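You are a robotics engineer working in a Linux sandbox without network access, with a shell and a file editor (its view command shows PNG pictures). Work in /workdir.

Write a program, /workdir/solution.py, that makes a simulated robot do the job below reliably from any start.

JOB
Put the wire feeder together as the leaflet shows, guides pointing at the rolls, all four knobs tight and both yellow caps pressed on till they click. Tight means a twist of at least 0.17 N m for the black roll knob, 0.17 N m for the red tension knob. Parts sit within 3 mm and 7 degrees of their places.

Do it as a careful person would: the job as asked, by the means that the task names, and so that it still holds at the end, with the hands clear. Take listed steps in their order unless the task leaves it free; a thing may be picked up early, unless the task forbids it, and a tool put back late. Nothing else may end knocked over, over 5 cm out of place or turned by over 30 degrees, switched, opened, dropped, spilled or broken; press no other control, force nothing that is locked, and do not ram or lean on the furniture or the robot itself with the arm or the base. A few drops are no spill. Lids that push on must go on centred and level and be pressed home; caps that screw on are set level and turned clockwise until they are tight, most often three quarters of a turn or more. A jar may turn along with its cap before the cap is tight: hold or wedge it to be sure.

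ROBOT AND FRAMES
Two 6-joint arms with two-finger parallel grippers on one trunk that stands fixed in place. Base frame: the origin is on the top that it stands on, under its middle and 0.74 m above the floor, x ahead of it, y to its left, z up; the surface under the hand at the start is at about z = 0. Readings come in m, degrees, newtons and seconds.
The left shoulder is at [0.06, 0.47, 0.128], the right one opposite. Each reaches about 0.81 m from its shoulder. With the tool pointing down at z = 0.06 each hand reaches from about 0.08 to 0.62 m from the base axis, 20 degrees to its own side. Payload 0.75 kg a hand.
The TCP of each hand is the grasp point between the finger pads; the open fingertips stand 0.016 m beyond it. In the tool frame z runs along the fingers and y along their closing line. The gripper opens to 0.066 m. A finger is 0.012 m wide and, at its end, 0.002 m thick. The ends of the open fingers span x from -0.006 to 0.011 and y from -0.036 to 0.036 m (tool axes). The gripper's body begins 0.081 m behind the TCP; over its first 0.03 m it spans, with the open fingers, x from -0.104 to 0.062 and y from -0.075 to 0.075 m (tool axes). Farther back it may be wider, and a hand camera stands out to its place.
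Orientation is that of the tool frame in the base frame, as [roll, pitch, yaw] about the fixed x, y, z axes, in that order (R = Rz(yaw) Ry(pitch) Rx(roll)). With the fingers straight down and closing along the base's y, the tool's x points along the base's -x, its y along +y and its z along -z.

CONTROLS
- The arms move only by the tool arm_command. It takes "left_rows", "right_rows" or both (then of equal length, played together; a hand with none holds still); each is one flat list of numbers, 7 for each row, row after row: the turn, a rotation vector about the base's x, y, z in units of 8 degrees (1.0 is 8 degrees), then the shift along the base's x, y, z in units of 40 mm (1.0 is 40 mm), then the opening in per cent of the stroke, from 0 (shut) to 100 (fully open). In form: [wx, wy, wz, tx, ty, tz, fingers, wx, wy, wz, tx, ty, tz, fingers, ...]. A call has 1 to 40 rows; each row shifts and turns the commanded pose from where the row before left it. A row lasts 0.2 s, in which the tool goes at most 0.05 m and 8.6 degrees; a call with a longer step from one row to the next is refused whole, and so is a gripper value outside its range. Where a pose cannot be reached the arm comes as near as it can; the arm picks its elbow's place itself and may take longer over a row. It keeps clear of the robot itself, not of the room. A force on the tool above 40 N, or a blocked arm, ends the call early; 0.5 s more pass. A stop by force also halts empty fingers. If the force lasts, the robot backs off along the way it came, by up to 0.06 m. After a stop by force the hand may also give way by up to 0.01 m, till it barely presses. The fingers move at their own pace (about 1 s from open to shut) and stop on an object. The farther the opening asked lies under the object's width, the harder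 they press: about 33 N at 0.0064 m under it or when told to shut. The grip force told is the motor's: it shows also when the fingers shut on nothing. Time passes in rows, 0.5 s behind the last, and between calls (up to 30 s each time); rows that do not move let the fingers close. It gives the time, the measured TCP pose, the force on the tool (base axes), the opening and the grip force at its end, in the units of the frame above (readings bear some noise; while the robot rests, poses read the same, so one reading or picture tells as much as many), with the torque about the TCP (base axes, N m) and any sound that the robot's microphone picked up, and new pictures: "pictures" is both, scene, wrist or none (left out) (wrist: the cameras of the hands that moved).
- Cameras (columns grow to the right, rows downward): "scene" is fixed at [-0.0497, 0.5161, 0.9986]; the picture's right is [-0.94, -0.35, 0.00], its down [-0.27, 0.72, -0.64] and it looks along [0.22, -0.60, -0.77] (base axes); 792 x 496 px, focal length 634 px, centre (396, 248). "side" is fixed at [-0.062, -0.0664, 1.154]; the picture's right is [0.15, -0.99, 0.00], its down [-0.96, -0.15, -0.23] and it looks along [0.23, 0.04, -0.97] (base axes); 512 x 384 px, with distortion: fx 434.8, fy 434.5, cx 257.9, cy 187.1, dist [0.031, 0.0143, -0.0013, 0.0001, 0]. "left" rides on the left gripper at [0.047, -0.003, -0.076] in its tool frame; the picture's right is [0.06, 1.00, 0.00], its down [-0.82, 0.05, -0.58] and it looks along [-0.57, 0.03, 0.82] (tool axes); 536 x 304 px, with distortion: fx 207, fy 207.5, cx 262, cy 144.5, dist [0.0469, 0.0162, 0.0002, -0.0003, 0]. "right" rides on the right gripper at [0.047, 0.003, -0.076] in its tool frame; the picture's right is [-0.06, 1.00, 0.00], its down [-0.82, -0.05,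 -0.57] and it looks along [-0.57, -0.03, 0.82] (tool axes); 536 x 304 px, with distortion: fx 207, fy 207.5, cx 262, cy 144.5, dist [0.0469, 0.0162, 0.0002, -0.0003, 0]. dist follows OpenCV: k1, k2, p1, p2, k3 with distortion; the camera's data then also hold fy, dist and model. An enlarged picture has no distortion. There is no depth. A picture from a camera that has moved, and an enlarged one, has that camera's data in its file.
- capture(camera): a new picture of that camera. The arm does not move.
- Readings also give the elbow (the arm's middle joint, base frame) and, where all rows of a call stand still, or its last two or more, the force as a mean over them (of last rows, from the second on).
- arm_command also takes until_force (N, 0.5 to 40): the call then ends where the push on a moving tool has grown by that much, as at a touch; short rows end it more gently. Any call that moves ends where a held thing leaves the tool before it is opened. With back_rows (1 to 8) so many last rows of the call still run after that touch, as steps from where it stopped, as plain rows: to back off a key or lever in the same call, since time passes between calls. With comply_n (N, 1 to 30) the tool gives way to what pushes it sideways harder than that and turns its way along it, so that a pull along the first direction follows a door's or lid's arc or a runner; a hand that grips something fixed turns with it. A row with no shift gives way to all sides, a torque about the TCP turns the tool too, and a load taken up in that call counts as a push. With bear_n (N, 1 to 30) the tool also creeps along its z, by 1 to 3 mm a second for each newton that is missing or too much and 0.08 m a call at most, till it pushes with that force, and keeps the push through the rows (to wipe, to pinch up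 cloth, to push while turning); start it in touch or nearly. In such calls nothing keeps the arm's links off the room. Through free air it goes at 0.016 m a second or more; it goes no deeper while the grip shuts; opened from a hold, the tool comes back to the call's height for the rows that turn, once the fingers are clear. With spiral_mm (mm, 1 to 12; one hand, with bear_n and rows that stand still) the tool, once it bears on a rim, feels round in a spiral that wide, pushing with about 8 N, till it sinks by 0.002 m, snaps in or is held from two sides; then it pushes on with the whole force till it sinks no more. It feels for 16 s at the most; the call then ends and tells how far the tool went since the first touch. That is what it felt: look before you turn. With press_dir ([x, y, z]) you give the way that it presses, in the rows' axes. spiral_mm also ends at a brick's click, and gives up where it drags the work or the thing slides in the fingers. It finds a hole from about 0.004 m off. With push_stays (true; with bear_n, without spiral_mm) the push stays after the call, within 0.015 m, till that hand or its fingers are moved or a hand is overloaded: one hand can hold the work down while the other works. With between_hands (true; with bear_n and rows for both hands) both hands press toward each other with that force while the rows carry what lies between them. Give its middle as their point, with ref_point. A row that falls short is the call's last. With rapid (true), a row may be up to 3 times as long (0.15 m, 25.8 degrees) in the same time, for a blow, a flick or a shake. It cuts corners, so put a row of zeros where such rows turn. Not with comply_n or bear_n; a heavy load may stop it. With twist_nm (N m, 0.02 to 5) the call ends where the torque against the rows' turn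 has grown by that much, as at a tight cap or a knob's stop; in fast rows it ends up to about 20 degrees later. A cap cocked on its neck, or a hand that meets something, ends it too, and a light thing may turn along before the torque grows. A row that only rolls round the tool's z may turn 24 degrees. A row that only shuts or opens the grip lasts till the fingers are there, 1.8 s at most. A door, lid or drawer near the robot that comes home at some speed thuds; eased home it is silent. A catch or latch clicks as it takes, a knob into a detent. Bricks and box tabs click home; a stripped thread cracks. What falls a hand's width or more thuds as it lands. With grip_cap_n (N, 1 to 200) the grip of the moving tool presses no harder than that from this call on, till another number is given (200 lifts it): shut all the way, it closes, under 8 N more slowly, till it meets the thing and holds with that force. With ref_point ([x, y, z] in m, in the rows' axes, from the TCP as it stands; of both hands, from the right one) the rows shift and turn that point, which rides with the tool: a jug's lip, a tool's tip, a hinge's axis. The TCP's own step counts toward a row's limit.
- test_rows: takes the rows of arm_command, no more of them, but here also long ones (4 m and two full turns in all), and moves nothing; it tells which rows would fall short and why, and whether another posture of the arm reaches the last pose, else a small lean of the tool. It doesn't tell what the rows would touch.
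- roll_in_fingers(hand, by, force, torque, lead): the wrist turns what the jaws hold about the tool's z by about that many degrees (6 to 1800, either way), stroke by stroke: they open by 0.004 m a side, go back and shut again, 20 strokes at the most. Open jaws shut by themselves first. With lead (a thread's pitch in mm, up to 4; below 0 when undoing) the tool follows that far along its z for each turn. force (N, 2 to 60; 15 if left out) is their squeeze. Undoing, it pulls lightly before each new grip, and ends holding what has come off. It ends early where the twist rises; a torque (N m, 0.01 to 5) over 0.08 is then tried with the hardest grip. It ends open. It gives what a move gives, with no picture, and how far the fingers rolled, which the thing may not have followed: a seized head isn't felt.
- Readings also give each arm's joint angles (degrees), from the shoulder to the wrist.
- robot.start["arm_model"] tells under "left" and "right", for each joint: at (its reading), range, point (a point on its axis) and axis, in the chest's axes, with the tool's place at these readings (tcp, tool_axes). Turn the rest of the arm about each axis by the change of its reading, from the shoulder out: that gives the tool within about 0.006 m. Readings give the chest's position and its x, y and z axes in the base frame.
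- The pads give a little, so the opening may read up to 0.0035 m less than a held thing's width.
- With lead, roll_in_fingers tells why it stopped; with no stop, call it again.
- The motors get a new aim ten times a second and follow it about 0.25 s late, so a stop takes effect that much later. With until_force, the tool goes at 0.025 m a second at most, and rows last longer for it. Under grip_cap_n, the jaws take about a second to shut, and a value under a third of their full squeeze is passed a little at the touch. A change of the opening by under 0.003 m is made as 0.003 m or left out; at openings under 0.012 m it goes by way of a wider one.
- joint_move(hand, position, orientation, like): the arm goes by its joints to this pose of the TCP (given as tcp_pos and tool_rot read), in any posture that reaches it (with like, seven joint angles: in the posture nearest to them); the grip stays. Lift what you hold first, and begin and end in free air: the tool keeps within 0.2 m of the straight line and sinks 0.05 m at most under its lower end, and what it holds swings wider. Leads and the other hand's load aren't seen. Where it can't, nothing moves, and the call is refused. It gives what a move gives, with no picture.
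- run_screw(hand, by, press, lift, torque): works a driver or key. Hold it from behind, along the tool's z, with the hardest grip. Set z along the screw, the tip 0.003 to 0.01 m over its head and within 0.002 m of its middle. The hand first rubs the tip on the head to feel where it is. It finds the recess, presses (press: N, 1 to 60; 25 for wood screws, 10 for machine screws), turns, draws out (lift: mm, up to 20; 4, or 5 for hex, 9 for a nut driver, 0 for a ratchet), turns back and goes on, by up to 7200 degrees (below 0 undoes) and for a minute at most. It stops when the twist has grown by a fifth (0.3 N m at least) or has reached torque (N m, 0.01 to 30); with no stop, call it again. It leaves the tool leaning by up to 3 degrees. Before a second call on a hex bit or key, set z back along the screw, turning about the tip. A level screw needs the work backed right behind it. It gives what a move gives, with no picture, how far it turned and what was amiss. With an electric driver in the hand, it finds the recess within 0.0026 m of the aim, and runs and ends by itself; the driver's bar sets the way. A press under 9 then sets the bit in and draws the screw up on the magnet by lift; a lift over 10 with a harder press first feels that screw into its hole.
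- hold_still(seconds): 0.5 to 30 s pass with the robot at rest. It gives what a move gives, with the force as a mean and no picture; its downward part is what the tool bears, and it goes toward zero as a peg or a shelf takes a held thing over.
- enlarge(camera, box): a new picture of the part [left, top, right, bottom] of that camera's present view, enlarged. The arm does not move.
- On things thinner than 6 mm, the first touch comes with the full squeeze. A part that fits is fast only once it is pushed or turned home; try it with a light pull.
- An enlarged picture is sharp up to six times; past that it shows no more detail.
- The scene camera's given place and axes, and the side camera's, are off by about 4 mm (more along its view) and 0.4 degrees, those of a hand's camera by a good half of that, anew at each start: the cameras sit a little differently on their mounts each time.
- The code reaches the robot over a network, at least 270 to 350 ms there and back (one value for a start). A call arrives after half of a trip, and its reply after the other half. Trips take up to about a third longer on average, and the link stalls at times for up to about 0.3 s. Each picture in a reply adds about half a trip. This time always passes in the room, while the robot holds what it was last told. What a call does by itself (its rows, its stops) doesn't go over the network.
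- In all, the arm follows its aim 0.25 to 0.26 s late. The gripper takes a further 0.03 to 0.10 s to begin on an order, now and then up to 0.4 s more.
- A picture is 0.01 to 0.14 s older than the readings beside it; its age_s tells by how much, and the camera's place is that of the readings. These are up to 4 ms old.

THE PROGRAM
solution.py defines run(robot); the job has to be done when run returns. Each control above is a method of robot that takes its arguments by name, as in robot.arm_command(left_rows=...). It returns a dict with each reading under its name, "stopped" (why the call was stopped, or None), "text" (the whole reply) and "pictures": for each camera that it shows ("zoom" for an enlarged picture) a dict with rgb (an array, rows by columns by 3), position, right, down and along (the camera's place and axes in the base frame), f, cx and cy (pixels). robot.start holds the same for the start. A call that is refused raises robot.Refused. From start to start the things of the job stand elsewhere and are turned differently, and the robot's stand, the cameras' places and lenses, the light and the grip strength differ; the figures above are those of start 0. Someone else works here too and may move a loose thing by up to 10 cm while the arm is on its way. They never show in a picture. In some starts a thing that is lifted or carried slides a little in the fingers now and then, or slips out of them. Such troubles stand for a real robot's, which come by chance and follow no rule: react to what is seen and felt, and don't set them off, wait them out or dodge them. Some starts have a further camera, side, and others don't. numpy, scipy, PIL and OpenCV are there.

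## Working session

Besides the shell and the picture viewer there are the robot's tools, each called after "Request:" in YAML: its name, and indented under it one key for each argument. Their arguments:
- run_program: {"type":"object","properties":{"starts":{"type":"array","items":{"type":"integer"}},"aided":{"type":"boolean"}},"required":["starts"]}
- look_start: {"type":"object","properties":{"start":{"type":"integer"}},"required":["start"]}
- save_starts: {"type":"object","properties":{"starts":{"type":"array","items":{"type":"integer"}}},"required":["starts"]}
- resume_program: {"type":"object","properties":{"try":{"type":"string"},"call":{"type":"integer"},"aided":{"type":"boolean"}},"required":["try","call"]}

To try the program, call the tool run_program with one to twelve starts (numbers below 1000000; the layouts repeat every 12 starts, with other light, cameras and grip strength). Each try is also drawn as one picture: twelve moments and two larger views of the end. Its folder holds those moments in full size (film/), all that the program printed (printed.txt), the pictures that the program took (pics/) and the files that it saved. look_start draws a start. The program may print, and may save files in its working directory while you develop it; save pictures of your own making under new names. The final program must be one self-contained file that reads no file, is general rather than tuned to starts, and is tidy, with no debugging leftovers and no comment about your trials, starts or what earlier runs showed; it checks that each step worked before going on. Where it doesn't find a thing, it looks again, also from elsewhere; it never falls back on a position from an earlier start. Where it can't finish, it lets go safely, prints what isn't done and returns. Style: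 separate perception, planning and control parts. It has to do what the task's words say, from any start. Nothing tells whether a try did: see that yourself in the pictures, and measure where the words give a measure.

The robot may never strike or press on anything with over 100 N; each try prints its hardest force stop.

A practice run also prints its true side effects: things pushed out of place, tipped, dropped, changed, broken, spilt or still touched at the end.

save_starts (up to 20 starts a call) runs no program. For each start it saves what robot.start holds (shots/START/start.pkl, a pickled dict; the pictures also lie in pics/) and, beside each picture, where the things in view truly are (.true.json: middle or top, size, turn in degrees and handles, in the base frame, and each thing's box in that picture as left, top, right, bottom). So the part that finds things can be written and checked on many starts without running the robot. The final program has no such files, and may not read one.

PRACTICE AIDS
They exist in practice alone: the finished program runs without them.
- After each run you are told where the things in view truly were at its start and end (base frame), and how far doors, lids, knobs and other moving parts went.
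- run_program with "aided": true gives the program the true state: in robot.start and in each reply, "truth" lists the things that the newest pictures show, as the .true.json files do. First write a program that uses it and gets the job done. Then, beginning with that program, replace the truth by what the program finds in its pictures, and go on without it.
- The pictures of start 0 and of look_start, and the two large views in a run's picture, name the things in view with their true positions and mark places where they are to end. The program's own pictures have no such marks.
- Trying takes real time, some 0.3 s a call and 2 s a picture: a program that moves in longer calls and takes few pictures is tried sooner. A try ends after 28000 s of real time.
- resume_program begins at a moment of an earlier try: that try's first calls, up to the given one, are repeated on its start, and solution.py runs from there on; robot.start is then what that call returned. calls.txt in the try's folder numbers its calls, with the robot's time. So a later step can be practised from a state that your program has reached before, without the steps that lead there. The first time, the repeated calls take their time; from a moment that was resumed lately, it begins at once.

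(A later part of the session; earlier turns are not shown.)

```bash
cd /workdir && cat src/70_job.py
```

```text
# =============================================================================
# Control: the job
# =============================================================================

class Fitter:
    """Carries out the leaflet's steps in their order, looking, feeling and listening as it goes."""

    TIGHT = 0.33

    def __init__(self, hand):
        self.hand, self.arm, self.bench, self.planner = hand, hand.arm, hand.bench, hand.planner
        self.done = set()
        self.strokes = Counter()

    def open_steps(self):
        return [step for step in LEAFLET_STEPS if step not in self.done]

    # ---- putting parts on their seats

    def off_seat(self, step):
        """How far the held part is from its seat: aside, and above."""
        offset = (self.hand.tool() @ self.hand.held.pose)[:3, 3] - self.bench.seat(step)[:3, 3]
        print(f"   t={self.arm.reply['t']} off seat", offset / MM, 'tilt', round(tilt_of(self.hand.tool() @ self.hand.held.pose) / DEG, 1), 'F', self.arm.reading('ft_force'))  #D
        return np.linalg.norm(offset[:2]), offset[2]

    def is_down(self, step):
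        aside, above = self.off_seat(step)
        return aside < 4 * MM and above < step.rest + 2.2 * MM

    def bear(self, *push, **options):
        self.arm.bear(*push, **options)
        self.hand.check_hold()

    def sink(self, step):
        """Bears down lightly for as long as the part goes down."""
        before, above = np.inf, self.off_seat(step)[1]
        for _ in range(8):
            if above < step.rest + MM or (above > before - 1.5 * MM and self.arm.load > 4.5):
                return
            self.bear(5, 5 + int((above - step.rest) / (3 * MM)))
            before, above = above, self.off_seat(step)[1]

    def feel_in(self, step, stage):
        """Seeks the fit for a part that bears on a rim: in a spiral, or by turning it to and fro."""
        print('   FEEL', stage)  #D
        partly_in = self.off_seat(step)[1] < step.entry - 3.5 * MM
        if step.kind.period and (stage == 1) != partly_in:
            self.bear(4, 0, np.repeat((1, -1, -1, 1), 4)[:, None] * np.r_[Z * DEG, 0, 0, 0])
            self.sink(step)
        else:
            self.bear(6, 2, spiral_mm=4)

    def insert(self, step):
        """Brings the held part over its seat and works it down; tells whether the grasp allowed that."""
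        hand = self.hand
        for _ in range(4):
            placement = self.planner.placement(step, hand.held.pose, self.arm.angles)
            if placement is None:
                return False

            def over_seat(height):
                return shifted(self.bench.seat(step) @ placement[1] @ inverse(hand.held.pose), (step.entry + height) * Z)

            hand.travel(self.planner.posture(over_seat(34 * MM)))
            hand.look()
            if self.planner.placement(step, hand.held.pose, self.arm.angles) is None:
                return False
            self.arm.sounds.clear()
            hand.lower_to(over_seat(3 * MM), 1.8 * MM, 12 * MM)
            self.sink(step)
            for stage in range(3):
                if self.is_down(step):
                    break
                self.feel_in(step, stage)
            if step.fastening != 'snap' or not self.is_down(step):
                hand.look()
            if self.is_down(step):
                return True
            hand.go(over_seat(40 * MM), 0.3)
        raise Setback('the part does not go down onto its seat')

    def clicked(self):
        """Whether the last thing heard of a cap was its click, not the pop with which it comes off."""
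        heard = ' '.join(self.arm.sounds)
        return max(heard.rfind('snap'), heard.rfind('click')) > heard.rfind('pop')

    def press_home(self):
        """Presses the held cap down till it clicks."""
        for force in (14, 22, 30):
            if not self.clicked():
                self.bear(force, 10)
        if not self.clicked():
            raise Setback('the cap did not click')

    def place(self, step):
        """Fetches a part and puts it on its seat, by way of a new grasp where the first doesn't fit there."""
        for _ in range(5):
            if not self.hand.held:
                self.hand.pick_up(step)
            if self.hand.grasp.firm and self.insert(step):
                if step.fastening == 'snap':
                    self.press_home()
                self.bench.fitted.append(step)
                return
            self.hand.set_down()
        raise Setback('the part cannot be taken up in a way that fits')

    # ---- screwing knobs down

    def over_knob(self, step):
        """The tool's pose for gripping a knob on its thread, with the wrist rolled as it is."""
        height = max(0.0, step.rest - (1 + self.strokes[step]) * MM) + step.kind.grips[0][0][2] + PINCH[2] + 1.5 * MM
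        return upright(self.bench.seat(step)[:3, 3] + height * Z, heading(self.hand.tool()[:3, 0])) @ FINGERS_DOWN

    def centre_on_knob(self, step, tolerance, rise=0.0):
        pose = shifted(self.over_knob(step), rise * Z)
        for _ in range(3):
            if np.linalg.norm(step_between(pose, self.hand.tool()) * (0.05, 0.05, 0, 1, 1, 0.5)) > tolerance:
                self.hand.go(pose, 0.3)

    def regrip_knob(self, step, roll, force):
        """Lets go of the knob, rolls the wrist to an angle with the fingers raised clear of the guides, and grips again."""
        arm, width = self.arm, step.kind.grips[0][2]
        arm.open(width + 20 * MM)
        self.centre_on_knob(step, 3 * MM, 9 * MM)
        arm.roll(roll - arm.angles[5])
        self.centre_on_knob(step, 1.5 * MM)
        arm.shut(force)
        if not arm.grips(width):
            raise Setback('the knob is not between the fingers')

    def tighten(self, step):
        """Turns a knob slowly with the full grip; tells whether the twist rose until it was tight."""
        self.regrip_knob(step, -60 * DEG, 200)
        twists = []
        while len(twists) < 20 and (len(twists) < 4 or max(twists[-3:]) > 0.12):
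            self.arm.roll(4 * DEG)
            twists.append(self.arm.twist)
            if len(twists) > 1 and min(twists[-2:]) >= self.TIGHT - 0.04 and max(twists[-2:]) >= self.TIGHT:
                print('   tight', self.strokes[step], [float(t) for t in twists])  #D
                return True
        print('   not tight', [float(t) for t in twists])  #D
        return False

    def screw_down(self, step):
        """Runs a knob down its thread with a light grip, pressing on it at first, and tightens it."""
        arm, hand = self.arm, self.hand
        if not hand.held:
            hand.travel(self.planner.inspections(step, arm.angles)[0], step.kind.grips[0][2] + 20 * MM)
            hand.lower_to(self.over_knob(step), 3 * MM, 28 * MM)
        hand.held = None
        for _ in range(14):
            self.regrip_knob(step, -163 * DEG, 15)
            push = {'bear_n': 4} if self.strokes[step] < 2 else {'sink': MM}
            binds = arm.roll(325 * DEG, twist_nm=0.15, **push) or arm.twist > 0.13
            print(f"   t={arm.reply['t']} stroke", round(arm.angles[5] / DEG), arm.twist, arm.opening, arm.load)  #D
            if binds and self.strokes[step] < 2:
                print('   COCKED')  #D
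                arm.shut()
                arm.roll(-163 * DEG - arm.angles[5])
                continue
            self.strokes[step] += 1
            if binds and self.tighten(step):
                return
        raise Setback('the knob does not get tight')

    # ---- checking

    def sits_right(self, step, seen):
        off = step_between(self.bench.seat(step), seen.pose)
        return seen.contrast > 0.1 and seen.likeness > 0.75 and np.linalg.norm(off[:3]) < 6 * DEG and off[5] < step.rest + 3 * MM

    def unseat(self, step, seen):
        """Opens a step again; its part counts as a loose one, where it was seen or wherever it is found."""
        print('  UNSEAT', step, seen and (seen.contrast, seen.support))  #D
        self.bench.fitted.remove(step)
        self.done.discard(step)
        del self.strokes[step]
        if seen and seen.contrast > 0.3:
            self.bench.loose.append(Part(step.kind, upright(seen.pose[:3, 3], heading(seen.pose[:3, 0]))))
        else:
            self.bench.upset.add(step.kind)
            self.hand.lost_at = self.bench.seat(step)[:3, 3] * (1, 1, 0)

    def inspect(self, step):
        """Looks at a seat from close by, from several sides if need be; opens the step again if its part is amiss."""
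        seen = None
        print('  INSPECT', step)  #D
        for posture in self.planner.inspections(step, self.arm.angles)[:3]:
            self.hand.travel(posture, FULL_OPENING)
            seen = self.bench.see_seated(self.hand.look(), step) or seen
            if seen and self.sits_right(step, seen):
                return
        self.unseat(step, seen)

    def confirm(self, steps):
        """Checks the parts of these steps, and any other in view that no knob or cap holds down."""
        for step in self.bench.fitted[::-1]:
            if not any(other.holds_down(step) for other in self.bench.fitted) and (step in steps or not step.fastening):
                seen = self.bench.see_seated(self.hand.view, step)
                if (seen and not self.sits_right(step, seen)) or (not seen and step in steps):
                    self.inspect(step)

    # ---- the whole

    def take_stock(self, step):
        """After a setback: finds out whether a part that was let go of at its seat is on it."""
        lost_at = self.hand.lost_at
        if lost_at is not None and step not in self.bench.fitted and np.hypot(*(self.bench.seat(step)[:3, 3] - lost_at)[:2]) < 40 * MM:
            self.bench.fitted.append(step)
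        if step in self.bench.fitted:
            self.hand.lost_at = None
            self.inspect(step)

    def carry_out(self, step):
        """One go at a step, from finding the part to checking it on its seat."""
        print('=====', step, 'call', len(self.arm.robot.log) - 1)  #D
        self.take_stock(step)
        if step not in self.bench.fitted:
            self.place(step)
        if step.fastening == 'thread':
            self.screw_down(step)
        self.hand.let_go()
        if step.fastening == 'snap' and not self.clicked():
            self.unseat(step, self.bench.see_seated(self.hand.view, step))
            raise Setback('the cap is not fast')
        self.done.add(step)
        self.confirm([step])

    def assemble(self):
        self.hand.persist('finding the feeder', self.hand.survey)
        for _ in range(2 * len(LEAFLET_STEPS)):
            step = self.open_steps()[0]
            self.hand.persist(step, self.carry_out, step)
            if not self.open_steps():
                print('===== last check call', len(self.arm.robot.log) - 1)  #D
                self.hand.persist('the last check', self.confirm, LEAFLET_STEPS)
            if not self.open_steps():
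                return


def run(robot):
    hand = Hand(robot, 'right', helper=Hand(robot, 'left'))
    fitter = Fitter(hand)
    global FITTER; FITTER = fitter  #D
    try:
        fitter.assemble()
    except Setback as setback:
        print(f'Giving up: {setback}.')
    hand.withdraw()
    left = fitter.open_steps()
    print('Not done: ' + ', '.join(map(str, left)) if left else 'The feeder is assembled.')
```

```bash
cd /workdir && cat src/65_handling.py
```

```text
# =============================================================================
# Control: looking, fetching and putting down
# =============================================================================

class Hand:
    """A hand with its camera: it checks each move, and knows what it holds. A helper passes it what it can't get at."""

    def __init__(self, robot, side, helper=None):
        self.arm, self.helper = Arm(robot, side), helper
        pictures = robot.start['pictures']
        self.first_shot = (pictures[side], self.arm.angles, self.arm.opening)
        self.view = View(pictures[side])
        self.fixed_views = [View(pictures[name]) for name in ('scene', 'side') if name in pictures]
        self.calibration = Calibration(self.arm.chain, inverse(self.arm.chain.pose(self.arm.angles)) @ self.view.pose)
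        self.bench = Bench(self.calibration)
        self.planner = Planner(self.bench)
        self.held = self.grasp = self.lost_at = None
        self.times_helped = Counter()

    def tool(self):
        return self.calibration.tool(self.arm.angles)

    # ---- looking

    def look(self):
        """Takes a picture with the hand camera and learns from it about the held part or the loose ones."""
        picture = self.arm.picture()
        self.view = self.bench.take_in(picture, self.arm.angles, self.arm.opening, self.held)
        if self.held:
            self.bench.see_held(picture, self.arm.opening, self.held)
        else:
            self.bench.scan(self.view)
        return self.view

    def find_feeder(self):
        """The rough pose of the feeder's plate, looked for from more places if need be."""
        views = [*self.fixed_views, self.view]
        for posture in self.planner.lookouts():
            plate = find_plate(views)
            if plate is not None:
                return plate
            self.travel(posture)
            views.append(View(self.arm.picture()))
        raise Setback('the feeder is nowhere to be seen')

    def get_bearings(self, plate):
        """Looks at the plate, whose pose is roughly known, to learn the arm's errors; notes the leaflets and parts in view."""
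        arm, bench, shots = self.arm, self.bench, []
        self.calibration.begin(plate)
        print('  plate', self.calibration.plate()[:3, 3] / MM, heading(self.calibration.plate()[:3, 0]) / DEG)  #D
        for pose in self.planner.bearings():
            posture = self.planner.posture(pose)
            if posture is not None:
                self.travel(posture, FULL_OPENING)
                shots.append((arm.picture(), arm.angles, arm.opening))
                self.calibration.see_fingers(View(shots[-1][0]), arm.opening)
                self.view = bench.take_in(*shots[-1], least_support=0.6)
        for least_support in (0.5, 0.42):
            views = [bench.take_in(*shot, least_support=least_support) for shot in shots]
            if all(view.shows_plate for view in views):
                break
        if sum(view.shows_plate for view in views) < 3:
            raise Setback('the feeder is not where it seemed to be')
        own_views = [*views, bench.take_in(*self.first_shot, least_support=1.0)]
        bench.leaflets = find_leaflets(own_views + self.fixed_views, [1.0] * len(own_views) + [0.3] * len(self.fixed_views))
        for self.view in views:
            bench.scan(self.view)

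    def survey(self):
        self.helper.withdraw()
        self.get_bearings(self.find_feeder())
        self.search(self.bench.missing())

    def search(self, kinds, near=None, looks=12):
        """Looks over the table, or around a given place, until no part of these kinds is missing."""
        interest = 1.0 / (1 + 10 * self.bench.times_seen) if near is None else np.exp(-np.linalg.norm(TABLE_GRID - near, axis=1) / 0.06)
        interest = interest * self.bench.open_table()
        viewpoints = self.planner.viewpoints()
        for _ in range(looks):
            if not set(kinds) & set(self.bench.missing()):
                return
            print('  search', [k.name for k in self.bench.missing()])  #D
            self.travel(self.planner.best_viewpoint(self.view, viewpoints, interest, self.arm.angles), FULL_OPENING)
            interest = interest * (1 - 0.9 * self.bench.table_in(self.look()))

    # ---- moving

    def move(self, path, pace=1.0, **options):
        stopped = self.arm.follow(path, pace, **options)
        self.check_hold()
        if stopped:
            raise Setback(stopped)

    def check_hold(self):
        """Makes sure that the held part is still between the fingers as it was taken."""
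        if not self.held or (self.arm.grips(self.grasp.width) and not self.arm.stopped):
            return
        self.arm.shut()
        if self.arm.grips(self.grasp.width):
            return
        self.bench.upset.add(self.held.kind)
        if self.arm.opening > 2 * MM:
            self.grasp.width, self.grasp.firm = self.arm.opening + MM, False
            raise Setback('the part has shifted in the fingers')
        self.held, self.lost_at = None, self.tool()[:3, 3] * (1, 1, 0)
        raise Setback('the part has slipped out of the fingers')

    def travel(self, posture, opening=None):
        """Goes to a posture over whatever is in the way, the fingers taking a new opening as it goes."""
        if posture is None:
            raise Setback('a pose is out of reach')
        if opening:
            self.arm.set_opening(opening)
        self.move(self.planner.route(self.arm.angles, posture, max(opening or 0, self.arm.opening), self.held))

    def go(self, pose, pace, **options):
        """A short, straight move; gives how far the tool ends from the pose."""
        posture = self.calibration.angles_for(pose, self.arm.angles)
        if posture is None:
            raise Setback('a pose is out of reach')
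        self.move([posture], pace, **options)
        miss = step_between(pose, self.tool())  #D
        print(f"   t={self.arm.reply['t']} miss", miss[:3] / DEG, miss[3:] / MM, 'F', self.arm.reading('ft_force'))  #D
        return self.tool()[:3, 3] - pose[:3, 3]

    def rise(self, height):
        self.go(self.planner.above(self.tool(), height), 0.4)

    def lower_to(self, pose, tolerance, last_leg):
        """Comes down to a pose in stages, each making up for where the soft joints left the one before."""
        for again in range(3):
            if again:
                self.go(self.planner.above(pose, last_leg + 20 * MM), 0.4)
            if np.hypot(*self.go(self.planner.above(pose, last_leg), 0.25)[:2]) > 3.5 * MM:
                self.go(self.planner.above(pose, last_leg - 3 * MM), 0.12)
            miss = self.go(pose, 0.12, until_force=20)
            if miss[2] > 2 * MM and self.arm.load < 9:
                miss = self.go(pose, 0.12, until_force=20)
            if miss[2] > 4 * MM and self.arm.load > 9:
                raise Setback('something is in the way')
            if np.hypot(*miss[:2]) < tolerance and miss[2] < 5 * MM:
                break
        return miss

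    def recover(self):
        """After a setback: draws the hand up and takes a fresh look."""
        if not self.held:
            self.arm.open(self.arm.opening + 10 * MM * (self.arm.aperture == 0))
        if self.tool()[2, 3] < 0.14:
            try:
                self.rise(50 * MM)
            except Setback:
                toward_the_open = unit(self.calibration.plate()[:3, 3] + 0.2 * Z - self.tool()[:3, 3])
                self.go(shifted(self.tool(), 50 * MM * toward_the_open), 0.4)
        if not self.held:
            self.arm.open(FULL_OPENING)
        self.look()

    def persist(self, name, action, *arguments, tries=8):
        """Tries an action until it goes through without a setback."""
        for again in range(tries):
            try:
                if again:
                    self.recover()
                return action(*arguments)
            except Setback as setback:
                print(f'{name}: {setback}')
                print('  SETBACK at call', len(self.arm.robot.log) - 1)  #D
        raise Setback(f'{name} went wrong too often')

    @contextmanager
    def attempt(self, tool, kind):
        """If what is tried with a part at a pose of the tool goes wrong, that pose is shunned, and the part may have tipped."""
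        try:
            yield
        except Setback:
            self.planner.shunned.append(tool)
            self.bench.upset.add(kind)
            raise

    # ---- fetching

    def can_be_helped(self, part, step):
        """Whether the part lies on the helper's side, and the helper hasn't failed with it time and again."""
        return (self.helper is not None and self.times_helped[step] < 2
                and min((self, self.helper), key=lambda hand: np.linalg.norm(hand.arm.chain.shoulder - part.middle)) is self.helper)

    def get_help(self, part, step):
        """Stands back while the helper moves a part to where this hand can take it."""
        print('  HELP', part.middle / MM, 'call', len(self.arm.robot.log) - 1)  #D
        helper = self.helper
        self.times_helped[step] += 1
        self.withdraw()
        helper.bench.learn_from(self.bench)
        self.lost_at = helper.lost_at = part.middle * (1, 1, 0)
        try:
            helper.persist('finding the feeder', helper.get_bearings, self.calibration.plate(), tries=2)
            self.lost_at = helper.persist(step, helper.pass_on, step, self.arm.chain, tries=4)
        finally:
            helper.withdraw()

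    def pass_on(self, step, taker):
        """Moves a part for the step to where another arm can take it; gives that place."""
        if not self.held:
            self.pick_up(step)
        self.set_down(taker)
        return self.tool()[:3, 3] * (1, 1, 0)

    def choose(self, step):
        """The part that is best to take for a step, and the grasp for it; one that lies on the feeder comes first."""
        for looks in (10, 20):
            near, self.lost_at = self.lost_at, None
            self.search([step.kind], near, looks)
            grasps = {part: self.planner.grasp_for(part, step, self.arm.angles) for part in self.bench.parts_of(step.kind)}
            costs = {part: grasp.cost - 100 * (part.level > 10 * MM) if grasp else np.inf for part, grasp in grasps.items()}
            for part in sorted(costs, key=costs.get):
                passed = costs[part] > Planner.AWKWARD and self.can_be_helped(part, step)
                if grasps[part] and not passed:
                    return part, grasps[part]
                print('  NO GRASP', part.middle / MM, tilt_of(part.pose) / DEG, costs[part])  #D
                self.bench.loose.remove(part)
                if passed:
                    self.get_help(part, step)
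                    return self.choose(step)
        self.bench.upset.add(step.kind)
        raise Setback('no such part was found where the hand can take it')

    def reach_for(self, step):
        """Brings the hand over a part for the step and measures it anew: gives the part, and the grasp for it."""
        for _ in range(6):
            part, grasp = self.choose(step)
            self.travel(grasp.hover, grasp.opening)
            planned_at, part.distance = part.pose, np.inf
            self.look()
            seen_at = min((part.pose @ spin for spin in part.kind.spins), key=lambda pose: np.linalg.norm(pose - planned_at))
            if part.distance == np.inf:
                print('  GONE' if part not in self.bench.loose else '  UNSEEN')  #D
                self.lost_at = planned_at[:3, 3] * (1, 1, 0)
                self.planner.shunned.append(grasp.tool)
                self.bench.loose = [other for other in self.bench.loose if other is not part]
            elif np.abs(step_between(planned_at, seen_at) * (0.05, 0.05, 0.05, 1, 1, 1)).max() < 6 * MM:
                grasp.tool = seen_at @ inverse(planned_at) @ grasp.tool
                return part, grasp
        raise Setback('the part does not stay where it was seen')

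    def pick_up(self, step):
        """Takes hold of a part for the step and lifts it."""
        part, grasp = self.reach_for(step)
        print('  grasp', grasp.tool[:3, 3] / MM, 'lean', round(180 - tilt_of(grasp.tool) / DEG), 'q', grasp.hover / DEG, 'open', grasp.opening / MM, 'cost', round(grasp.cost, 2))  #D
        with self.attempt(grasp.tool, part.kind):
            miss = self.lower_to(grasp.tool, 2.5 * MM, 22 * MM)
            if max(np.hypot(*miss[:2]), miss[2]) > 5 * MM:
                raise Setback('the fingers did not get down beside the part')
            self.arm.shut()
            print('   width', self.arm.opening / MM, self.arm.reading('grip_force'))  #D
            if not self.arm.grips(grasp.width):
                raise Setback('the fingers did not close on the part')
        aside = self.planner.way_out(part)
        self.bench.loose.remove(part)
        self.held, self.grasp = Part(part.kind, shifted(grasp.hold, (inverse(self.tool()) @ grasp.tool)[:3, 3] * (1, 0, 1))), grasp
        if aside is not None:
            print('  ASIDE', aside / MM)  #D
            self.go(shifted(self.tool(), aside + 3 * MM * Z), 0.12)
        self.rise(self.planner.HOVER)
        self.look()

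    def let_go(self, gap=5 * MM):
        """Opens the fingers a little, draws them up without brushing the part, and looks down on it."""
        holding, self.held = self.tool(), None
        self.arm.open(self.arm.opening + MM + 2 * gap)
        self.go(self.planner.above(holding, 55 * MM), 0.35)
        self.arm.open(FULL_OPENING)
        self.look()

    def set_down(self, taker=None):
        """Stands the held part on a free spot of the table, for its own arm or another to take."""
        spot = self.planner.set_down(self.held, self.grasp.width, self.arm.angles, taker or self.arm.chain)
        if spot is None:
            raise Setback('there is no free spot to set the part down')
        print('  set down at', spot[:3, 3] / MM, tilt_of(spot) / DEG)  #D
        with self.attempt(spot @ inverse(self.held.pose), self.held.kind):
            self.travel(self.planner.posture(self.planner.above(spot @ inverse(self.held.pose), self.planner.HOVER)))
            self.look()
            self.lower_to(shifted(spot @ inverse(self.held.pose), 4 * MM * Z), 6 * MM, 15 * MM)
        self.arm.bear(4, 5)
        place = (self.tool() @ self.held.pose)[:3, 3]
        print('   down', (place - spot[:3, 3]) / MM)  #D
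        self.bench.loose.append(Part(self.held.kind, shifted(spot, (place - spot[:3, 3]) * (1, 1, 0))))
        self.let_go(10 * MM)

    def withdraw(self):
        """Puts down what it still holds, if need be right where it is, and parks high over the table."""
        if self.held:
            with suppress(Setback):
                self.set_down()
        with suppress(Setback):
            if self.held:
                self.arm.bear(4, 30)
            if self.arm.aperture == 0:
                self.let_go()
            if self.tool()[2, 3] < 0.18:
                self.travel(self.planner.posture(self.planner.above(self.tool(), 0.2 - self.tool()[2, 3])), FULL_OPENING)
        with suppress(Setback):
            self.travel(self.planner.parking(), FULL_OPENING)
```

```bash
cd /workdir && cat src/55_planner.py
```

```text
# =============================================================================
# Planning: grasps, routes and places to look from
# =============================================================================

@dataclass
class Grasp:
    """A way to take hold of a part: the tool's pose, and the part's pose in the tool once it is held."""
    tool: np.ndarray
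    hold: np.ndarray
    width: float
    firm: bool
    opening: float = FULL_OPENING
    hover: np.ndarray = None
    cost: float = 0.0


class Planner:
    """Chooses poses and ways for the hand that it can reach and that touch nothing."""

    REACH = 0.592
    HOVER = 42 * MM
    PITCHES = np.array([0, 12, 22, 32, 42, 48, 54]) * DEG
    ROLLS = np.array([0, 10, 18]) * DEG
    DETOUR, AWKWARD = 3.0, 10.0

    def __init__(self, bench):
        self.bench, self.calibration, self.chain = bench, bench.calibration, bench.calibration.chain
        self.shunned = []

    def posture(self, pose):
        """The joint readings for a true pose of the tool, or None where it has no comfortable ones."""
        wrist = self.chain.wrist(pose)
        if not 0.12 < np.linalg.norm(wrist) < self.REACH or TRUNK.clearance(self.chain.shoulder + wrist[None]) < 65 * MM:
            return None
        angles = self.calibration.angles_for(pose, self.chain.elbow_up(pose))
        if angles is None or angles[4] < 12 * DEG or abs(angles[3]) > 100 * DEG:
            return None
        return angles if (np.abs(self.chain.limits - angles[:, None]).min() > 4 * DEG
                          and (np.clip(angles, *self.chain.limits.T) == angles).all()) else None

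    def above(self, pose, rise):
        """The pose raised, and drawn toward the shoulder where it would be out of reach."""
        wrist = self.chain.wrist(pose) + rise * Z
        farthest = np.sqrt((self.REACH - MM) ** 2 - wrist[2] ** 2)
        return shifted(pose, rise * Z - wrist * (1, 1, 0) * max(0.0, 1 - farthest / np.hypot(*wrist[:2])))

    @staticmethod
    def clearance(points, solids):
        """The least distance of points from solids, up to 30 mm."""
        least = 30 * MM
        for shape, pose in solids:
            local = carry(inverse(pose), points)
            near = local[np.linalg.norm(local - shape.middle, axis=1) < shape.radius + least]
            if len(near):
                least = min(least, shape.clearance(near).min())
        return least

    def route(self, start, goal, opening, held=None):
        """Postures that lead to the goal over everything in the way, no higher than need be."""
        points, solids = hand_points(opening), self.bench.solids()
        if held:
            points = np.r_[points, carry(held.pose, held.kind.shape.points)]

        def room(pose):
            placed = carry(pose, points)
            return min(self.clearance(placed, solids), placed[:, 2].min() - 25 * MM)

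        ends = [self.calibration.tool(angles) for angles in (start, goal)]
        room_at_ends = np.array([room(pose) for pose in ends])

        def spare(pose):
            away = np.linalg.norm([pose[:3, 3] - end[:3, 3] for end in ends], axis=1)
            return room(pose) - min(22 * MM, (room_at_ends - 3 * MM + 0.2 * away).min())

        options = []
        for height in (0, 0.09, 0.12, 0.15, 0.19, 0.25, 0.32):
            vias = [self.posture(self.above(pose, height - pose[2, 3])) for pose in ends if pose[2, 3] < height]
            if any(via is None for via in vias):
                continue
            path = [*vias, goal]
            samples = np.concatenate([np.linspace(a, b, 3 + int(np.abs((b - a) * (1, 1, 1, 0.5, 0.5, 0.25)).max() / 0.04))
                                      for a, b in zip([start, *path], path)])
            options.append((min(spare(self.calibration.tool(angles)) for angles in samples), path))
            if options[-1][0] >= 0:
                break
        if options[-1][0] < 0: print('   ROUTE TIGHT', [round(o[0] / MM) for o in options])  #D
        return max(options, key=lambda option: option[0])[1]

    def pinches(self, part, firm, pitch, roll):
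        """The grasps of a part for which the tool leans this much from the vertical."""
        for spin, (point, closing, width) in itertools.product(part.kind.spins, part.kind.grips if firm else part.kind.spare_grips):
            pose = part.pose @ spin
            point, closing = carry(pose, point), pose[:3, :3] @ closing
            if abs(closing[2]) > 0.14:
                continue
            sides = (closing, -closing) if part.kind.period > np.pi else (closing,)
            for across, lean in itertools.product(sides, {(r, p, 0.0) for r in (-roll, roll) for p in (-pitch, pitch)}):
                down = unit(across[2] * across - Z)
                axes = np.column_stack([np.cross(across, down), across, down]) @ turn(lean)
                tool = frame(point - axes @ PINCH, axes)
                too_deep = max(0.0, 1.5 * MM - carry(tool, hand_points(width + 16 * MM))[:, 2].min()) / -axes[2, 2]
                if too_deep < 5.5 * MM:
                    tool = shifted(tool, -too_deep * axes[:, 2])
                    yield Grasp(tool, inverse(tool) @ turned_about(pose, point, turn_onto(across, axes[:, 1])), width, firm)

    def failures_near(self, tool):
        return sum(np.linalg.norm(step_between(tool, pose) * (0.04, 0.04, 0.04, 1, 1, 1)) < 25 * MM for pose in self.shunned)

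    def _weigh(self, grasp, solids, angles):
        """Sets a grasp's opening, hover posture and cost; tells whether it can be done."""
        hover_pose = self.above(grasp.tool, self.HOVER)
        grasp.hover = self.posture(hover_pose)
        if grasp.hover is None or abs(grasp.hover[5]) > 160 * DEG or self.posture(grasp.tool) is None:
            return False
        way_down = [nudged(grasp.tool, share * step_between(grasp.tool, hover_pose)) for share in (0, 0.4)]
        rooms = []
        for gap in (12 * MM, 8 * MM, 5 * MM, 3.5 * MM):
            opening = min(grasp.width + 2 * gap, FULL_OPENING)
            points = np.concatenate([carry(pose, hand_points(opening)) for pose in way_down])
            rooms.append((min(self.clearance(points, solids), 2 * gap), opening))
            if rooms[-1][0] > min(gap, 2 * gap - 8 * MM):
                break
        room, grasp.opening = max(rooms)
        cramped = 10 * np.exp(-room / (5 * MM)) if room > 0 else 10 - 4 * room / MM
        folded = 9 * max(0.0, grasp.hover[2] - 144 * DEG)
        grasp.cost = cramped + folded + 0.15 * abs(grasp.hover[5] - angles[5]) + 1.5 * self.failures_near(grasp.tool)
        return room > -3 * MM

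    def way_out(self, part):
        """The level shift that takes a part clear of what it touches before it is lifted, or None if it stands free."""
        solids = self.bench.solids(but=part)
        points = np.concatenate([carry(part.pose, part.kind.shape.points) + rise * Z for rise in (2 * MM, 12 * MM, 22 * MM)])
        if part.level > 10 * MM or self.clearance(points, solids) > 3 * MM:
            return None
        return max((turn(Z * way) @ X * 9 * MM for way in np.arange(0, 360, 30) * DEG), key=lambda shift: self.clearance(points + shift, solids))

    def placement(self, step, hold, angles):
        """The best way to bring a held part to its seat: (cost, turn of the part on the seat), or None."""
        pinch = carry(inverse(hold), PINCH)
        if tilt_of(FINGERS_DOWN @ hold) > 15 * DEG or np.linalg.norm(pinch[:2] - np.array(step.leading) * MM) > 12 * MM:
            return None
        out_of_view = carry(hold, step.kind.shape.points)[:, 0].max() > 45 * MM
        points, solids, options = hand_points(step.kind.grips[0][2] + 10 * MM), self.bench.solids(), []
        for spin in step.kind.spins[::1 if step.kind.period else 3]:
            tool = self.bench.seat(step) @ spin @ inverse(hold)
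            posture = self.posture(tool)
            if posture is not None and abs(posture[5]) < 160 * DEG:
                room = self.clearance(carry(tool, points) + (step.rest + 2 * MM) * Z, solids)
                if room > 0:
                    options.append((4 * np.exp(-room / (2 * MM)) + 0.15 * abs(posture[5] - angles[5]) + 1.5 * out_of_view, spin))
        return min(options, key=lambda option: option[0], default=None)

    @staticmethod
    def best_rest(kind, hold, width):
        """The most upright way in which a part held like this can be laid on the table."""
        heights = carry(inverse(hold), hand_points(width + 20 * MM)) @ kind.spun_rests[:, 2, :3].T + kind.spun_rests[:, 2, 3]
        return kind.spun_rests[np.argmax(np.minimum(heights.min(axis=0), -4 * MM))]

    def grasp_for(self, part, step, angles):
        """The best grasp of a part, or None. One that can't take it straight to its seat has the cost of a detour."""
        def least_cost(firm, pitch, roll):
            return 3 * pitch + 12 * roll + (0 if firm and np.hypot(pitch, roll) < 15 * DEG else self.DETOUR)

        solids, best = self.bench.solids(but=part), None
        for way in sorted(itertools.product((True, False), self.PITCHES, self.ROLLS), key=lambda way: least_cost(*way)):
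            for grasp in self.pinches(part, *way):
                rest = self.best_rest(part.kind, grasp.hold, grasp.width)
                cost = least_cost(*way) + 2 * self.DETOUR * tilt_of(rest)
                if (best and cost >= best.cost) or not self._weigh(grasp, solids, angles):
                    continue
                grasp.cost += cost
                if cost < self.DETOUR and not (best and grasp.cost >= best.cost):
                    placement = self.placement(step, grasp.hold, grasp.hover)
                    grasp.cost += min(placement[0], 0.9 * self.DETOUR) if placement else self.DETOUR
                if not best or grasp.cost < best.cost:
                    best = grasp
            if best and best.cost <= least_cost(*way):
                break
        return best

    def set_down(self, held, width, angles, taker):
        """A pose for a held part on a free spot of the table within easy reach of the taker's arm, or None.

        A part that can't be stood up is laid crosswise to that arm, which can then take it from its top end.
        """
        solids, here = self.bench.solids(), self.calibration.tool(angles)[:3, 3]
        spots = TABLE_GRID[self.bench.bare_table()]
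        room = np.min([shape.clearance(carry(inverse(pose), spots + 5 * MM * Z)) for shape, pose in solids], axis=0)
        merit = np.minimum(room - held.kind.shape.radius, 45 * MM) - 0.05 * np.linalg.norm(spots - here, axis=1)
        for chain in (self.chain, taker):
            merit -= np.maximum(np.abs(np.linalg.norm((spots - chain.shoulder)[:, :2], axis=1) - 0.36) - 0.15, 0)
        merit -= np.maximum(0.19 - np.linalg.norm(spots, axis=1), 0)
        points, rest = hand_points(min(width + 24 * MM, FULL_OPENING)), self.best_rest(held.kind, held.pose, width)
        for spot in spots[np.argsort(-merit)[:90:3]]:
            options = []
            for yaw in np.arange(0, 360, 30) * DEG:
                pose = upright(spot, yaw) @ rest
                tool = pose @ inverse(held.pose)
                posture = self.posture(tool)
                if (posture is not None and not self.failures_near(tool) and self.posture(self.above(tool, self.HOVER)) is not None
                        and self.clearance(np.r_[carry(tool, points), carry(pose, held.kind.shape.points)], solids) > 20 * MM):
                    lengthwise = abs(pose[:2, 2] @ unit((spot - taker.shoulder)[:2]))
                    options.append((abs(posture[5] - angles[5]) + abs(posture[3]) + 8 * lengthwise, pose))
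            if options:
                return min(options, key=lambda option: option[0])[1]
        return None

    def parking(self):
        """The posture in which the arm waits, high up and out of the other's way."""
        return self.posture(upright((0.3, self.chain.shoulder[1], 0.28), np.pi) @ FINGERS_DOWN)

    def lookouts(self):
        """Postures high over the table, from which to look for the feeder."""
        return [self.posture(upright((0.25, y, 0.25), np.pi) @ FINGERS_DOWN) for y in (-0.25, -0.08, -0.45, -0.25)]

    def bearings(self):
        """Poses of the tool from which to look at the plate, each reckoned from what is known of it by then."""
        for shift, askew in (((-0.06, 0, 0.2), 0), ((-0.02, -0.1, 0.17), -24), ((0, -0.07, 0.09), 5),
                             ((-0.03, 0.06, 0.16), 23), ((0, 0.05, 0.085), 5)):
            plate = self.calibration.plate()[:3, 3]
            place = self.above(frame(plate + shift) @ FINGERS_DOWN, 0)[:3, 3]
            yield upright(place, heading(place - plate) + askew * DEG) @ FINGERS_DOWN

    def inspections(self, step, angles):
        """Postures from which to look down on a step's seat, the nearest first."""
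        place = self.bench.seat(step)[:3, 3] + 85 * MM * Z
        postures = (self.posture(upright(place, yaw) @ FINGERS_DOWN) for yaw in np.arange(45, 360, 90) * DEG)
        return sorted((posture for posture in postures if posture is not None), key=lambda posture: abs(posture[5] - angles[5]))

    def viewpoints(self):
        """Poses of the tool from which to look over the table."""
        foot, inward = self.chain.shoulder * (1, 1, 0), -np.sign(self.chain.shoulder[1]) * Z
        return [upright(foot + turn(inward * way) @ (out, 0, 0.19), yaw) @ FINGERS_DOWN
                for out in (0.2, 0.3, 0.4, 0.5) for way in np.arange(0, 111, 15) * DEG for yaw in np.arange(0, 360, 45) * DEG]

    def best_viewpoint(self, view, viewpoints, interest, angles):
        """Takes from a list the viewpoint that shows most of the table's points of interest, and gives its posture."""
        points, solids, mount = hand_points(FULL_OPENING), self.bench.solids(), self.calibration.mount()
        here = self.calibration.tool(angles)

        def gain(pose):
            grid = carry(inverse(pose @ mount), TABLE_GRID)
            effort = np.abs(step_between(here, pose)) @ (0.1, 0.1, 0.1, 1, 1, 1)
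            return (interest * view.shows(view.pixels(grid), 12) * ramp(np.linalg.norm(grid, axis=1), 0.5, 0.3)).sum() / (2 + effort)

        viewpoints.sort(key=gain)
        while viewpoints:
            pose = viewpoints.pop()
            posture = self.posture(pose)
            if posture is not None and self.clearance(carry(pose, points), solids) >= 30 * MM:
                return posture
        return None
```

```bash
cd /workdir && cat src/45_bench.py src/20_shapes.py
```

```text
# =============================================================================
# Perception: what stands on the bench
# =============================================================================

class Bench:
    """What is known of the things on the table; it learns from each picture of the hand camera."""

    def __init__(self, calibration):
        self.calibration = calibration
        self.leaflets = []
        self.loose = []
        self.fitted = []
        self.upset = set()
        self.times_seen = np.zeros(len(TABLE_GRID))
        self.times_bare = np.zeros(len(TABLE_GRID))

    def learn_from(self, other):
        """Takes over what the other hand knows of the bench, but for the loose parts, which each hand has to see itself."""
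        self.leaflets, self.fitted, self.upset, self.loose = other.leaflets, other.fitted, other.upset, []
        self.times_seen, self.times_bare = other.times_seen, other.times_bare

    def seat(self, step):
        return self.calibration.plate() @ step.seat

    def solids(self, but=None):
        """Everything that is in the way of the hand or of the view, as (shape, pose)."""
        fixed = [(PLATE, self.calibration.plate()), (TRUNK, frame()), (ARM_BASE, frame(self.calibration.chain.shoulder * (1, 1, 0)))]
        return (fixed + [(LEAFLET, pose) for pose in self.leaflets]
                + [(step.kind.shape, self.seat(step)) for step in self.fitted if step is not but]
                + [(part.kind.shape, part.pose) for part in self.loose if part is not but])

    def screens(self, view, but=None, margin=1.5 * MM):
        return [(shape, inverse(view.pose) @ pose, margin) for shape, pose in self.solids(but)]

    def needed(self):
        return [step.kind for step in LEAFLET_STEPS if step not in self.fitted]

    def parts_of(self, kind):
        """The likeliest loose parts of a kind, no more of them than the job still needs."""
        return sorted((part for part in self.loose if part.kind is kind), key=lambda part: -part.likeness)[:self.needed().count(kind)]

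    def missing(self):
        """The kinds of which fewer parts are known than the job still needs."""
        return [kind for kind in dict.fromkeys(self.needed()) if len(self.parts_of(kind)) < self.needed().count(kind)]

    def take_in(self, picture, angles, opening, held=None, least_support=0.44):
        """Turns a picture of the hand camera into a view with its true pose, learning from the plate in it."""
        calibration, view = self.calibration, View(picture)
        view.leave_out(finger_shapes(opening), calibration.mount())
        view.pose = calibration.tool(angles) @ calibration.mount()
        screens = self.screens(view)[1:]
        if held:
            screens.append((held.kind.shape, inverse(calibration.mount()) @ held.pose, 4 * MM))
        view.shows_plate = calibration.see_plate(view, angles, screens, least_support)
        view.pose = calibration.tool(angles) @ calibration.mount()
        view.marks = Colours(view).marks
        return view

    def see_held(self, picture, opening, held):
        """Measures how a part sits in the fingers, where it may slide along the pads and turn between them."""
        mount, view = self.calibration.mount(), View(picture)
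        yaw = 0.01 if not held.kind.period else 3 if held.kind is ROLL else 0.4
        doubt = about_point(scatter((0.4, 4, yaw), (2, 0.3, 2)), held.pose[:3, 3] - PINCH)
        fit = locate(view, held.kind.shape, inverse(mount) @ held.pose, in_axes(doubt, mount[:3, :3].T),
                     [(finger_shapes(opening), inverse(mount), 0.3 * MM)], 30)
        moved = step_between(held.pose, mount @ fit.pose)  #D
        print('   held', round(fit.support, 2), fit.count, moved[:3] / DEG, moved[3:] / MM)  #D
        held.pose = mount @ fit.pose

    def see_seated(self, view, step):
        """The part that should be on a step's seat as a view shows it, or None if the view can't tell."""
        kind, to_camera, screens = step.kind, inverse(view.pose), self.screens(view, step, 0)
        expected = to_camera @ self.seat(step)
        if np.linalg.norm(expected[:3, 3]) > 0.22 or len(EdgeSet(view, kind.shape, expected, screens)) < 90:
            return None
        doubt = in_axes(scatter((2, 2, 3 if kind.period else 0.01), (0.7, 0.7, 3)), to_camera[:3, :3])
        fit = locate(view, kind.shape, expected, doubt, screens)
        for amiss in [frame((step.rest or step.entry) * Z)] + [upright((0, 0, 0), np.pi)] * (kind.period > np.pi):
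            other = locate(view, kind.shape, expected @ amiss, doubt, screens)
            if other.support > fit.support + 0.08 and other.count > 0.7 * fit.count:
                fit = other
        part = Part(kind, view.pose @ fit.pose, support=fit.support)
        middle = carry(self.seat(step), kind.shape.middle)
        patch = Patch(view, view.marks[kind.colour], middle, kind.shape.radius, PLATE_HEIGHT, self.solids(but=step))
        part.share, part.contrast = patch.judge(kind, part.pose)
        found = step_between(self.seat(step), part.pose)  #D
        print('   seated', step, '|', round(fit.support, 2), fit.count, found[:3] / DEG, found[3:] / MM, round(part.share, 2), round(part.contrast, 2))  #D
        return part

    def table_in(self, view):
        """How well a view shows each point of the table's grid (0 to 1)."""
        eye, points = view.pose[:3, 3], TABLE_GRID + 5 * MM * Z
        shown = view.shows(view.pixels_of_base(points), 12)
        shown[shown] = ~hidden_by(self.solids(), eye, points[shown], 3 * MM)
        return shown * ramp(np.linalg.norm(points - eye, axis=1), 0.45, 0.3)

    def open_table(self):
        """Which points of the table's grid lie clear of everything known."""
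        return np.min([shape.clearance(carry(inverse(pose), TABLE_GRID + 5 * MM * Z)) for shape, pose in self.solids()], axis=0) > 0

    def bare_table(self):
        """Which points of the table's grid lie well inside what was seen to be bare table."""
        doubtful = TABLE_GRID[self.times_bare <= 0.6 * self.times_seen + 0.1]
        inside = (np.abs(TABLE_GRID - TABLE_GRID.mean(axis=0)) < np.ptp(TABLE_GRID, axis=0) / 2 - 0.04)[:, :2].all(axis=1)
        return inside & (cKDTree(doubtful).query(TABLE_GRID)[0] > 0.032)

    def rests(self, kind):
        return kind.rests if kind in self.upset else kind.rests[:1]

    def _see_again(self, view, mark, part):
        """Measures a loose part anew where a view shows it better than any before, and forgets it if it isn't there."""
        ahead, solids = carry(inverse(view.pose), part.middle), self.solids(but=part)
        if np.linalg.norm(ahead) > 0.42 or unit(ahead)[2] < 0.55:
            return
        patch = Patch(view, mark, part.middle, part.kind.shape.radius, part.level, solids)
        seen = Part(part.kind, part.pose, patch.distance, *patch.judge(part.kind, part.pose))
        better = seen.sharpness > 1.1 * part.sharpness
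        if seen.share > 0.45 and (better or seen.contrast < 0.25):
            found = match_part(view, mark, part.kind, np.r_[part.middle[:2], part.level], self.rests(part.kind), solids, part.pose)
            print('   again', part.kind.name, *np.round([found.distance, found.share, found.contrast, found.support], 2), (found.middle - part.middle) / MM)  #D
            if (found.likeness > 0.95 and found.support > 0.3) or (found.contrast > 0.15 and found.support > 0.6):
                vars(part).update(vars(found))
            elif seen.share > 0.65:
                print('   FORGET', part.kind.name, part.middle / MM)  #D
                self.loose.remove(part)

    def scan(self, view):
        """Brings the list of loose parts up to date with what a view shows."""
        eye, marks, shown = view.pose[:3, 3], view.marks, self.table_in(view)
        self.times_seen += shown
        self.times_bare += shown * view.values(marks['wood'], TABLE_GRID)
        for part in list(self.loose):
            self._see_again(view, marks[part.kind.colour], part)

        def covers(part, other):
            return hidden_by([(part.kind.shape, part.pose)], eye, 2 * other.middle[None] - eye, 0)[0]

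        wanted = {kind: self.rests(kind) for kind in self.needed()}
        spotted = spot_parts(view, marks, wanted, self.solids(), self.calibration.plate())
        for part in sorted(spotted, key=lambda part: -part.likeness - 4 * part.kind.shape.radius):
            if (part.share > 0.7 and part.likeness > 1.08 and part.support > 0.37
                    and not any(covers(part, other) or covers(other, part) for other in self.loose)):
                print('   NEW', part.kind.name, *np.round([part.distance, part.share, part.contrast, part.support], 2), part.middle / MM, round(tilt_of(part.pose) / DEG))  #D
                self.loose.append(part)
# =============================================================================
# The feeder and its parts (millimetres)
# =============================================================================
# The plate's frame lies on its top face, in the middle pocket: x runs along the wire (blue to
# brass), y toward the motor. A part's frame lies under its middle; a guide points along its x.

PLATE_HEIGHT = 35 * MM
POCKETS = [(-94, 0), (0, 0), (94, 0)]
SHAFTS = [(-45, -20), (45, -20)]
PINS = [(-19, 46.1), (19, 46.1)]
STUDS = [(-71, 46.1), (71, 46.1)]


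def plate_shape():
    shape = Solid(3.0).box((-118, -55, -8), (118, 70, 0)).box((-115.5, -52.5, -35), (115.5, 67.5, -8))
    shape.box((-26, 70, -35), (26, 122, 17), edges=False).turned((0, 96, -8), X, [(26, 25), (110, 25)], edges=False)
    shape.box((-141, -13, -35), (141, 13, -29), edges=False)
    shape.spacing = 2 * MM
    for x, y in POCKETS:
        shape.square_mark((x, y, 0), 23, 15)
    for x, y in SHAFTS:
        shape.turned((x, y, 0), Z, [(0, 14.9), (5.6, 14.9)]).turned((x, y, 0), Z, [(19.2, 2.8), (30.2, 2.8)])
        shape.box((x - 5.7, y - 5.7, 5.6), (x + 5.7, y + 5.7, 19.2))
    for x, y in PINS:
        shape.turned((x, y, 0), Z, [(0, 3.9), (25.9, 3.9)])
    for x, y in STUDS:
        shape.turned((x, y, 0), Z, [(0, 3.7), (32.7, 3.7)])
    return shape


def roll_shape():
    shape = Solid(1.5).turned((0, 0, 0), Z, [(0.3, 19.9), (13.3, 19.9), (14, 19.4)], soft=(1,))
    shape.spacing = 0.8 * MM
    return shape.square_mark((0, 0, 14), 12.5, 12.5).square_mark((0, 0, 0.3), 12.5, 12.5, -Z)


def lever_shape():
    shape = Solid(2.0).box((-37, -12, 0), (37, 12, 18)).box((-11, -42, 0), (11, -12, 3), edges=False)
    shape.turned((0, -31.1, 0), Z, [(5, 15.1), (18.5, 15.1), (19.3, 14.5)], soft=(1,)).round_mark((0, -31.1, 19.3), 11.1)
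    shape.turned((0, -31.1, 0), Z, [(19.3, 5.5), (23, 4.5)], edges=False)
    shape.spacing = 1 * MM
    for x in (-26, 26):
        shape.round_mark((x, 0, 18), 4.65).round_mark((x, 0, 0), 4.65, -Z)
    return shape


def knob_shape(radius, height, chamfer, bore):
    shape = Solid(1.2).turned((0, 0, 0), Z, [(0, radius), (height - chamfer, radius), (height, radius - chamfer)])
    shape.spacing = 0.6 * MM
    return shape.round_mark((0, 0, 0), bore, -Z)


def grip(point, width, degrees=90):
    """A pinch: where the pads' middle lies on the part, their closing line, and the width between them."""
    return np.array(point) * MM, turn(Z * degrees * DEG) @ X, width * MM


@dataclass(eq=False)
class Kind:
    """A sort of part. `period` is the turn after which it looks the same (0: it is round).
    Its `grips` are firm enough to fit it by; the `spare_grips` only serve to move it."""
    name: str
    colour: str
    shape: Solid
    period: float
    grips: list
    spare_grips: tuple = ()

    @cached_property
    def spins(self):
        """The turns about its own axis that leave it as it is."""
        return [upright((0, 0, 0), angle) for angle in np.arange(0, 359 * DEG, self.period or 15 * DEG)]

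    @cached_property
    def rests(self):
        """The poses in which it can lie on a level top, with its middle over the origin; upright comes first."""
        faces, middle, downs = ConvexHull(self.shape.points).equations, self.shape.middle, []
        for face in faces[np.argsort(faces[:, 2])]:
            under_middle = middle - face[:3] * (face[:3] @ middle + face[3])
            margin = 1.5 * MM * (Z - face[2] * face[:3])
            stable = all((faces @ np.r_[under_middle + side * margin, 1]).max() < 1e-9 for side in (-1, 1))
            if stable and all(spin[:3, :3] @ down @ face[:3] < 0.93 for down in downs for spin in self.spins):
                downs.append(face[:3])
        poses = [frame(rotation=turn_onto(unit(down + 1e-9 * Y), -Z)) @ frame(-middle) for down in downs]
        return [shifted(pose, -carry(pose, self.shape.points)[:, 2].min() * Z) for pose in poses]

    @cached_property
    def spun_rests(self):
        return np.array([rest @ spin for rest in self.rests for spin in self.spins])


@dataclass(eq=False)
class Step:
    """One part to fit. All heights count up from its seat: it first meets the plate at `entry`
    (with the point `leading` of its underside) and slides down freely as far as `rest`."""
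    kind: Kind
    place: tuple
    yaw: float
    entry: float
    rest: float = 0.0
    fastening: str = ''
    leading: tuple = (0, 0)

    @property
    def seat(self):
        return upright(np.array(self.place) * MM, self.yaw)

    def holds_down(self, other):
        return bool(self.fastening) and other is not self and np.hypot(*np.subtract(self.place, other.place)[:2]) < 30

    def __str__(self):
        return f'{self.kind.name} ({("inlet side", "middle", "outlet side")[int(np.sign(self.place[0])) + 1]})'


def guide(name, colour, tail):
    shape = Solid(1.2).box((-10.9, -6.9, 0), (10.9, 6.9, 29.9)).turned((0, 0, 21), X, NOSE, soft=(1,))
    shape.turned((0, 0, 21), -X, tail, soft=range(1, len(tail) - 1))
    front, back = NOSE[-1][0], tail[-1][0]
    spare_grips = (grip((-12, 0, 26), 13), grip((12, 0, 26), 13), grip((18.5, 0, 24), 11), grip(((front - back) / 2, 0, 21), front + back, 0))
    if tail is NOSE:
        return Kind(name, colour, shape, 180 * DEG, [grip((0, 0, 21), 14)], spare_grips[1:])
    return Kind(name, colour, shape, 360 * DEG, [grip((0, 0, 21), 14)], (*spare_grips, grip((3 - back, 0, 24), 2 * tail[-1][1])))


NOSE = [(10.9, 4.95), (17.2, 4.95), (28.1, 1.7)]
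PLATE = plate_shape()
PLATE_TOP = np.array([(-118, -55, 35), (118, -55, 35), (118, 70, 35), (-118, 70, 35)]) * MM
MOTOR_TOP = np.array([(x, y, 46) for x in range(-20, 105, 8) for y in (84, 96, 108)]) * MM

BLUE_GUIDE = guide('blue guide', 'blue', [(10.9, 4), (20.2, 6.9)])
WHITE_GUIDE = guide('white guide', 'white', NOSE)
BRASS_GUIDE = guide('brass guide', 'brass', [(10.9, 5.5), (23, 5.5)])
ROLL = Kind('drive roll', 'steel', roll_shape(), 90 * DEG, [grip((0, 0, 11.5), 40, degrees) for degrees in (90, 75, 105)])
ROLL_KNOB = Kind('black roll knob', 'black', knob_shape(12.7, 18, 1.6, 3.4), 0, [grip((0, 0, 11.5), 25)])
LEVER = Kind('pressure arm', 'steel', lever_shape(), 360 * DEG, [grip((x, 0, 10.5), 24) for x in (-28, 28)])
CAP = Kind('yellow cap', 'yellow', knob_shape(8, 16, 1.3, 4.3), 0, [grip((0, 0, 12.5), 16)])
TENSION_KNOB = Kind('red tension knob', 'red', knob_shape(12.7, 32, 1.6, 4.3), 0, [grip((0, 0, 18), 25)])

LEAFLET_STEPS = [
    Step(BLUE_GUIDE, (*POCKETS[0], -8), 0, 8 * MM),
    Step(WHITE_GUIDE, (*POCKETS[1], -8), 0, 8 * MM),
    Step(BRASS_GUIDE, (*POCKETS[2], -8), np.pi, 8 * MM),
    *(Step(ROLL, (*shaft, 6), 0, 13.5 * MM) for shaft in SHAFTS),
    *(Step(ROLL_KNOB, (*shaft, 20), 0, 10.5 * MM, 6 * MM, 'thread') for shaft in SHAFTS),
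    *(Step(LEVER, (45 * side, 46.1, 0), 0, 33 * MM, leading=(26 * side, 0)) for side in (-1, 1)),
    *(Step(CAP, (*pin, 18), 0, 8 * MM, 3 * MM, 'snap') for pin in PINS),
    *(Step(TENSION_KNOB, (*stud, 18), 0, 15 * MM, 8 * MM, 'thread') for stud in STUDS),
]

LEAFLET_FACE = np.array([(-209, 0, 2), (209, 0, 2), (209, 151, 263), (-209, 151, 263)]) * MM
LEAFLET = Solid().block([(x, y, z) for x in (-222, 222) for y, z in ((-3, 0), (150, 267), (198, 0), (162, 267))], edges=False)
TABLE_GRID = np.array([(x, y, 0) for x in np.arange(-0.06, 0.66, 0.015) for y in np.arange(-0.58, 0.30, 0.015)])
```

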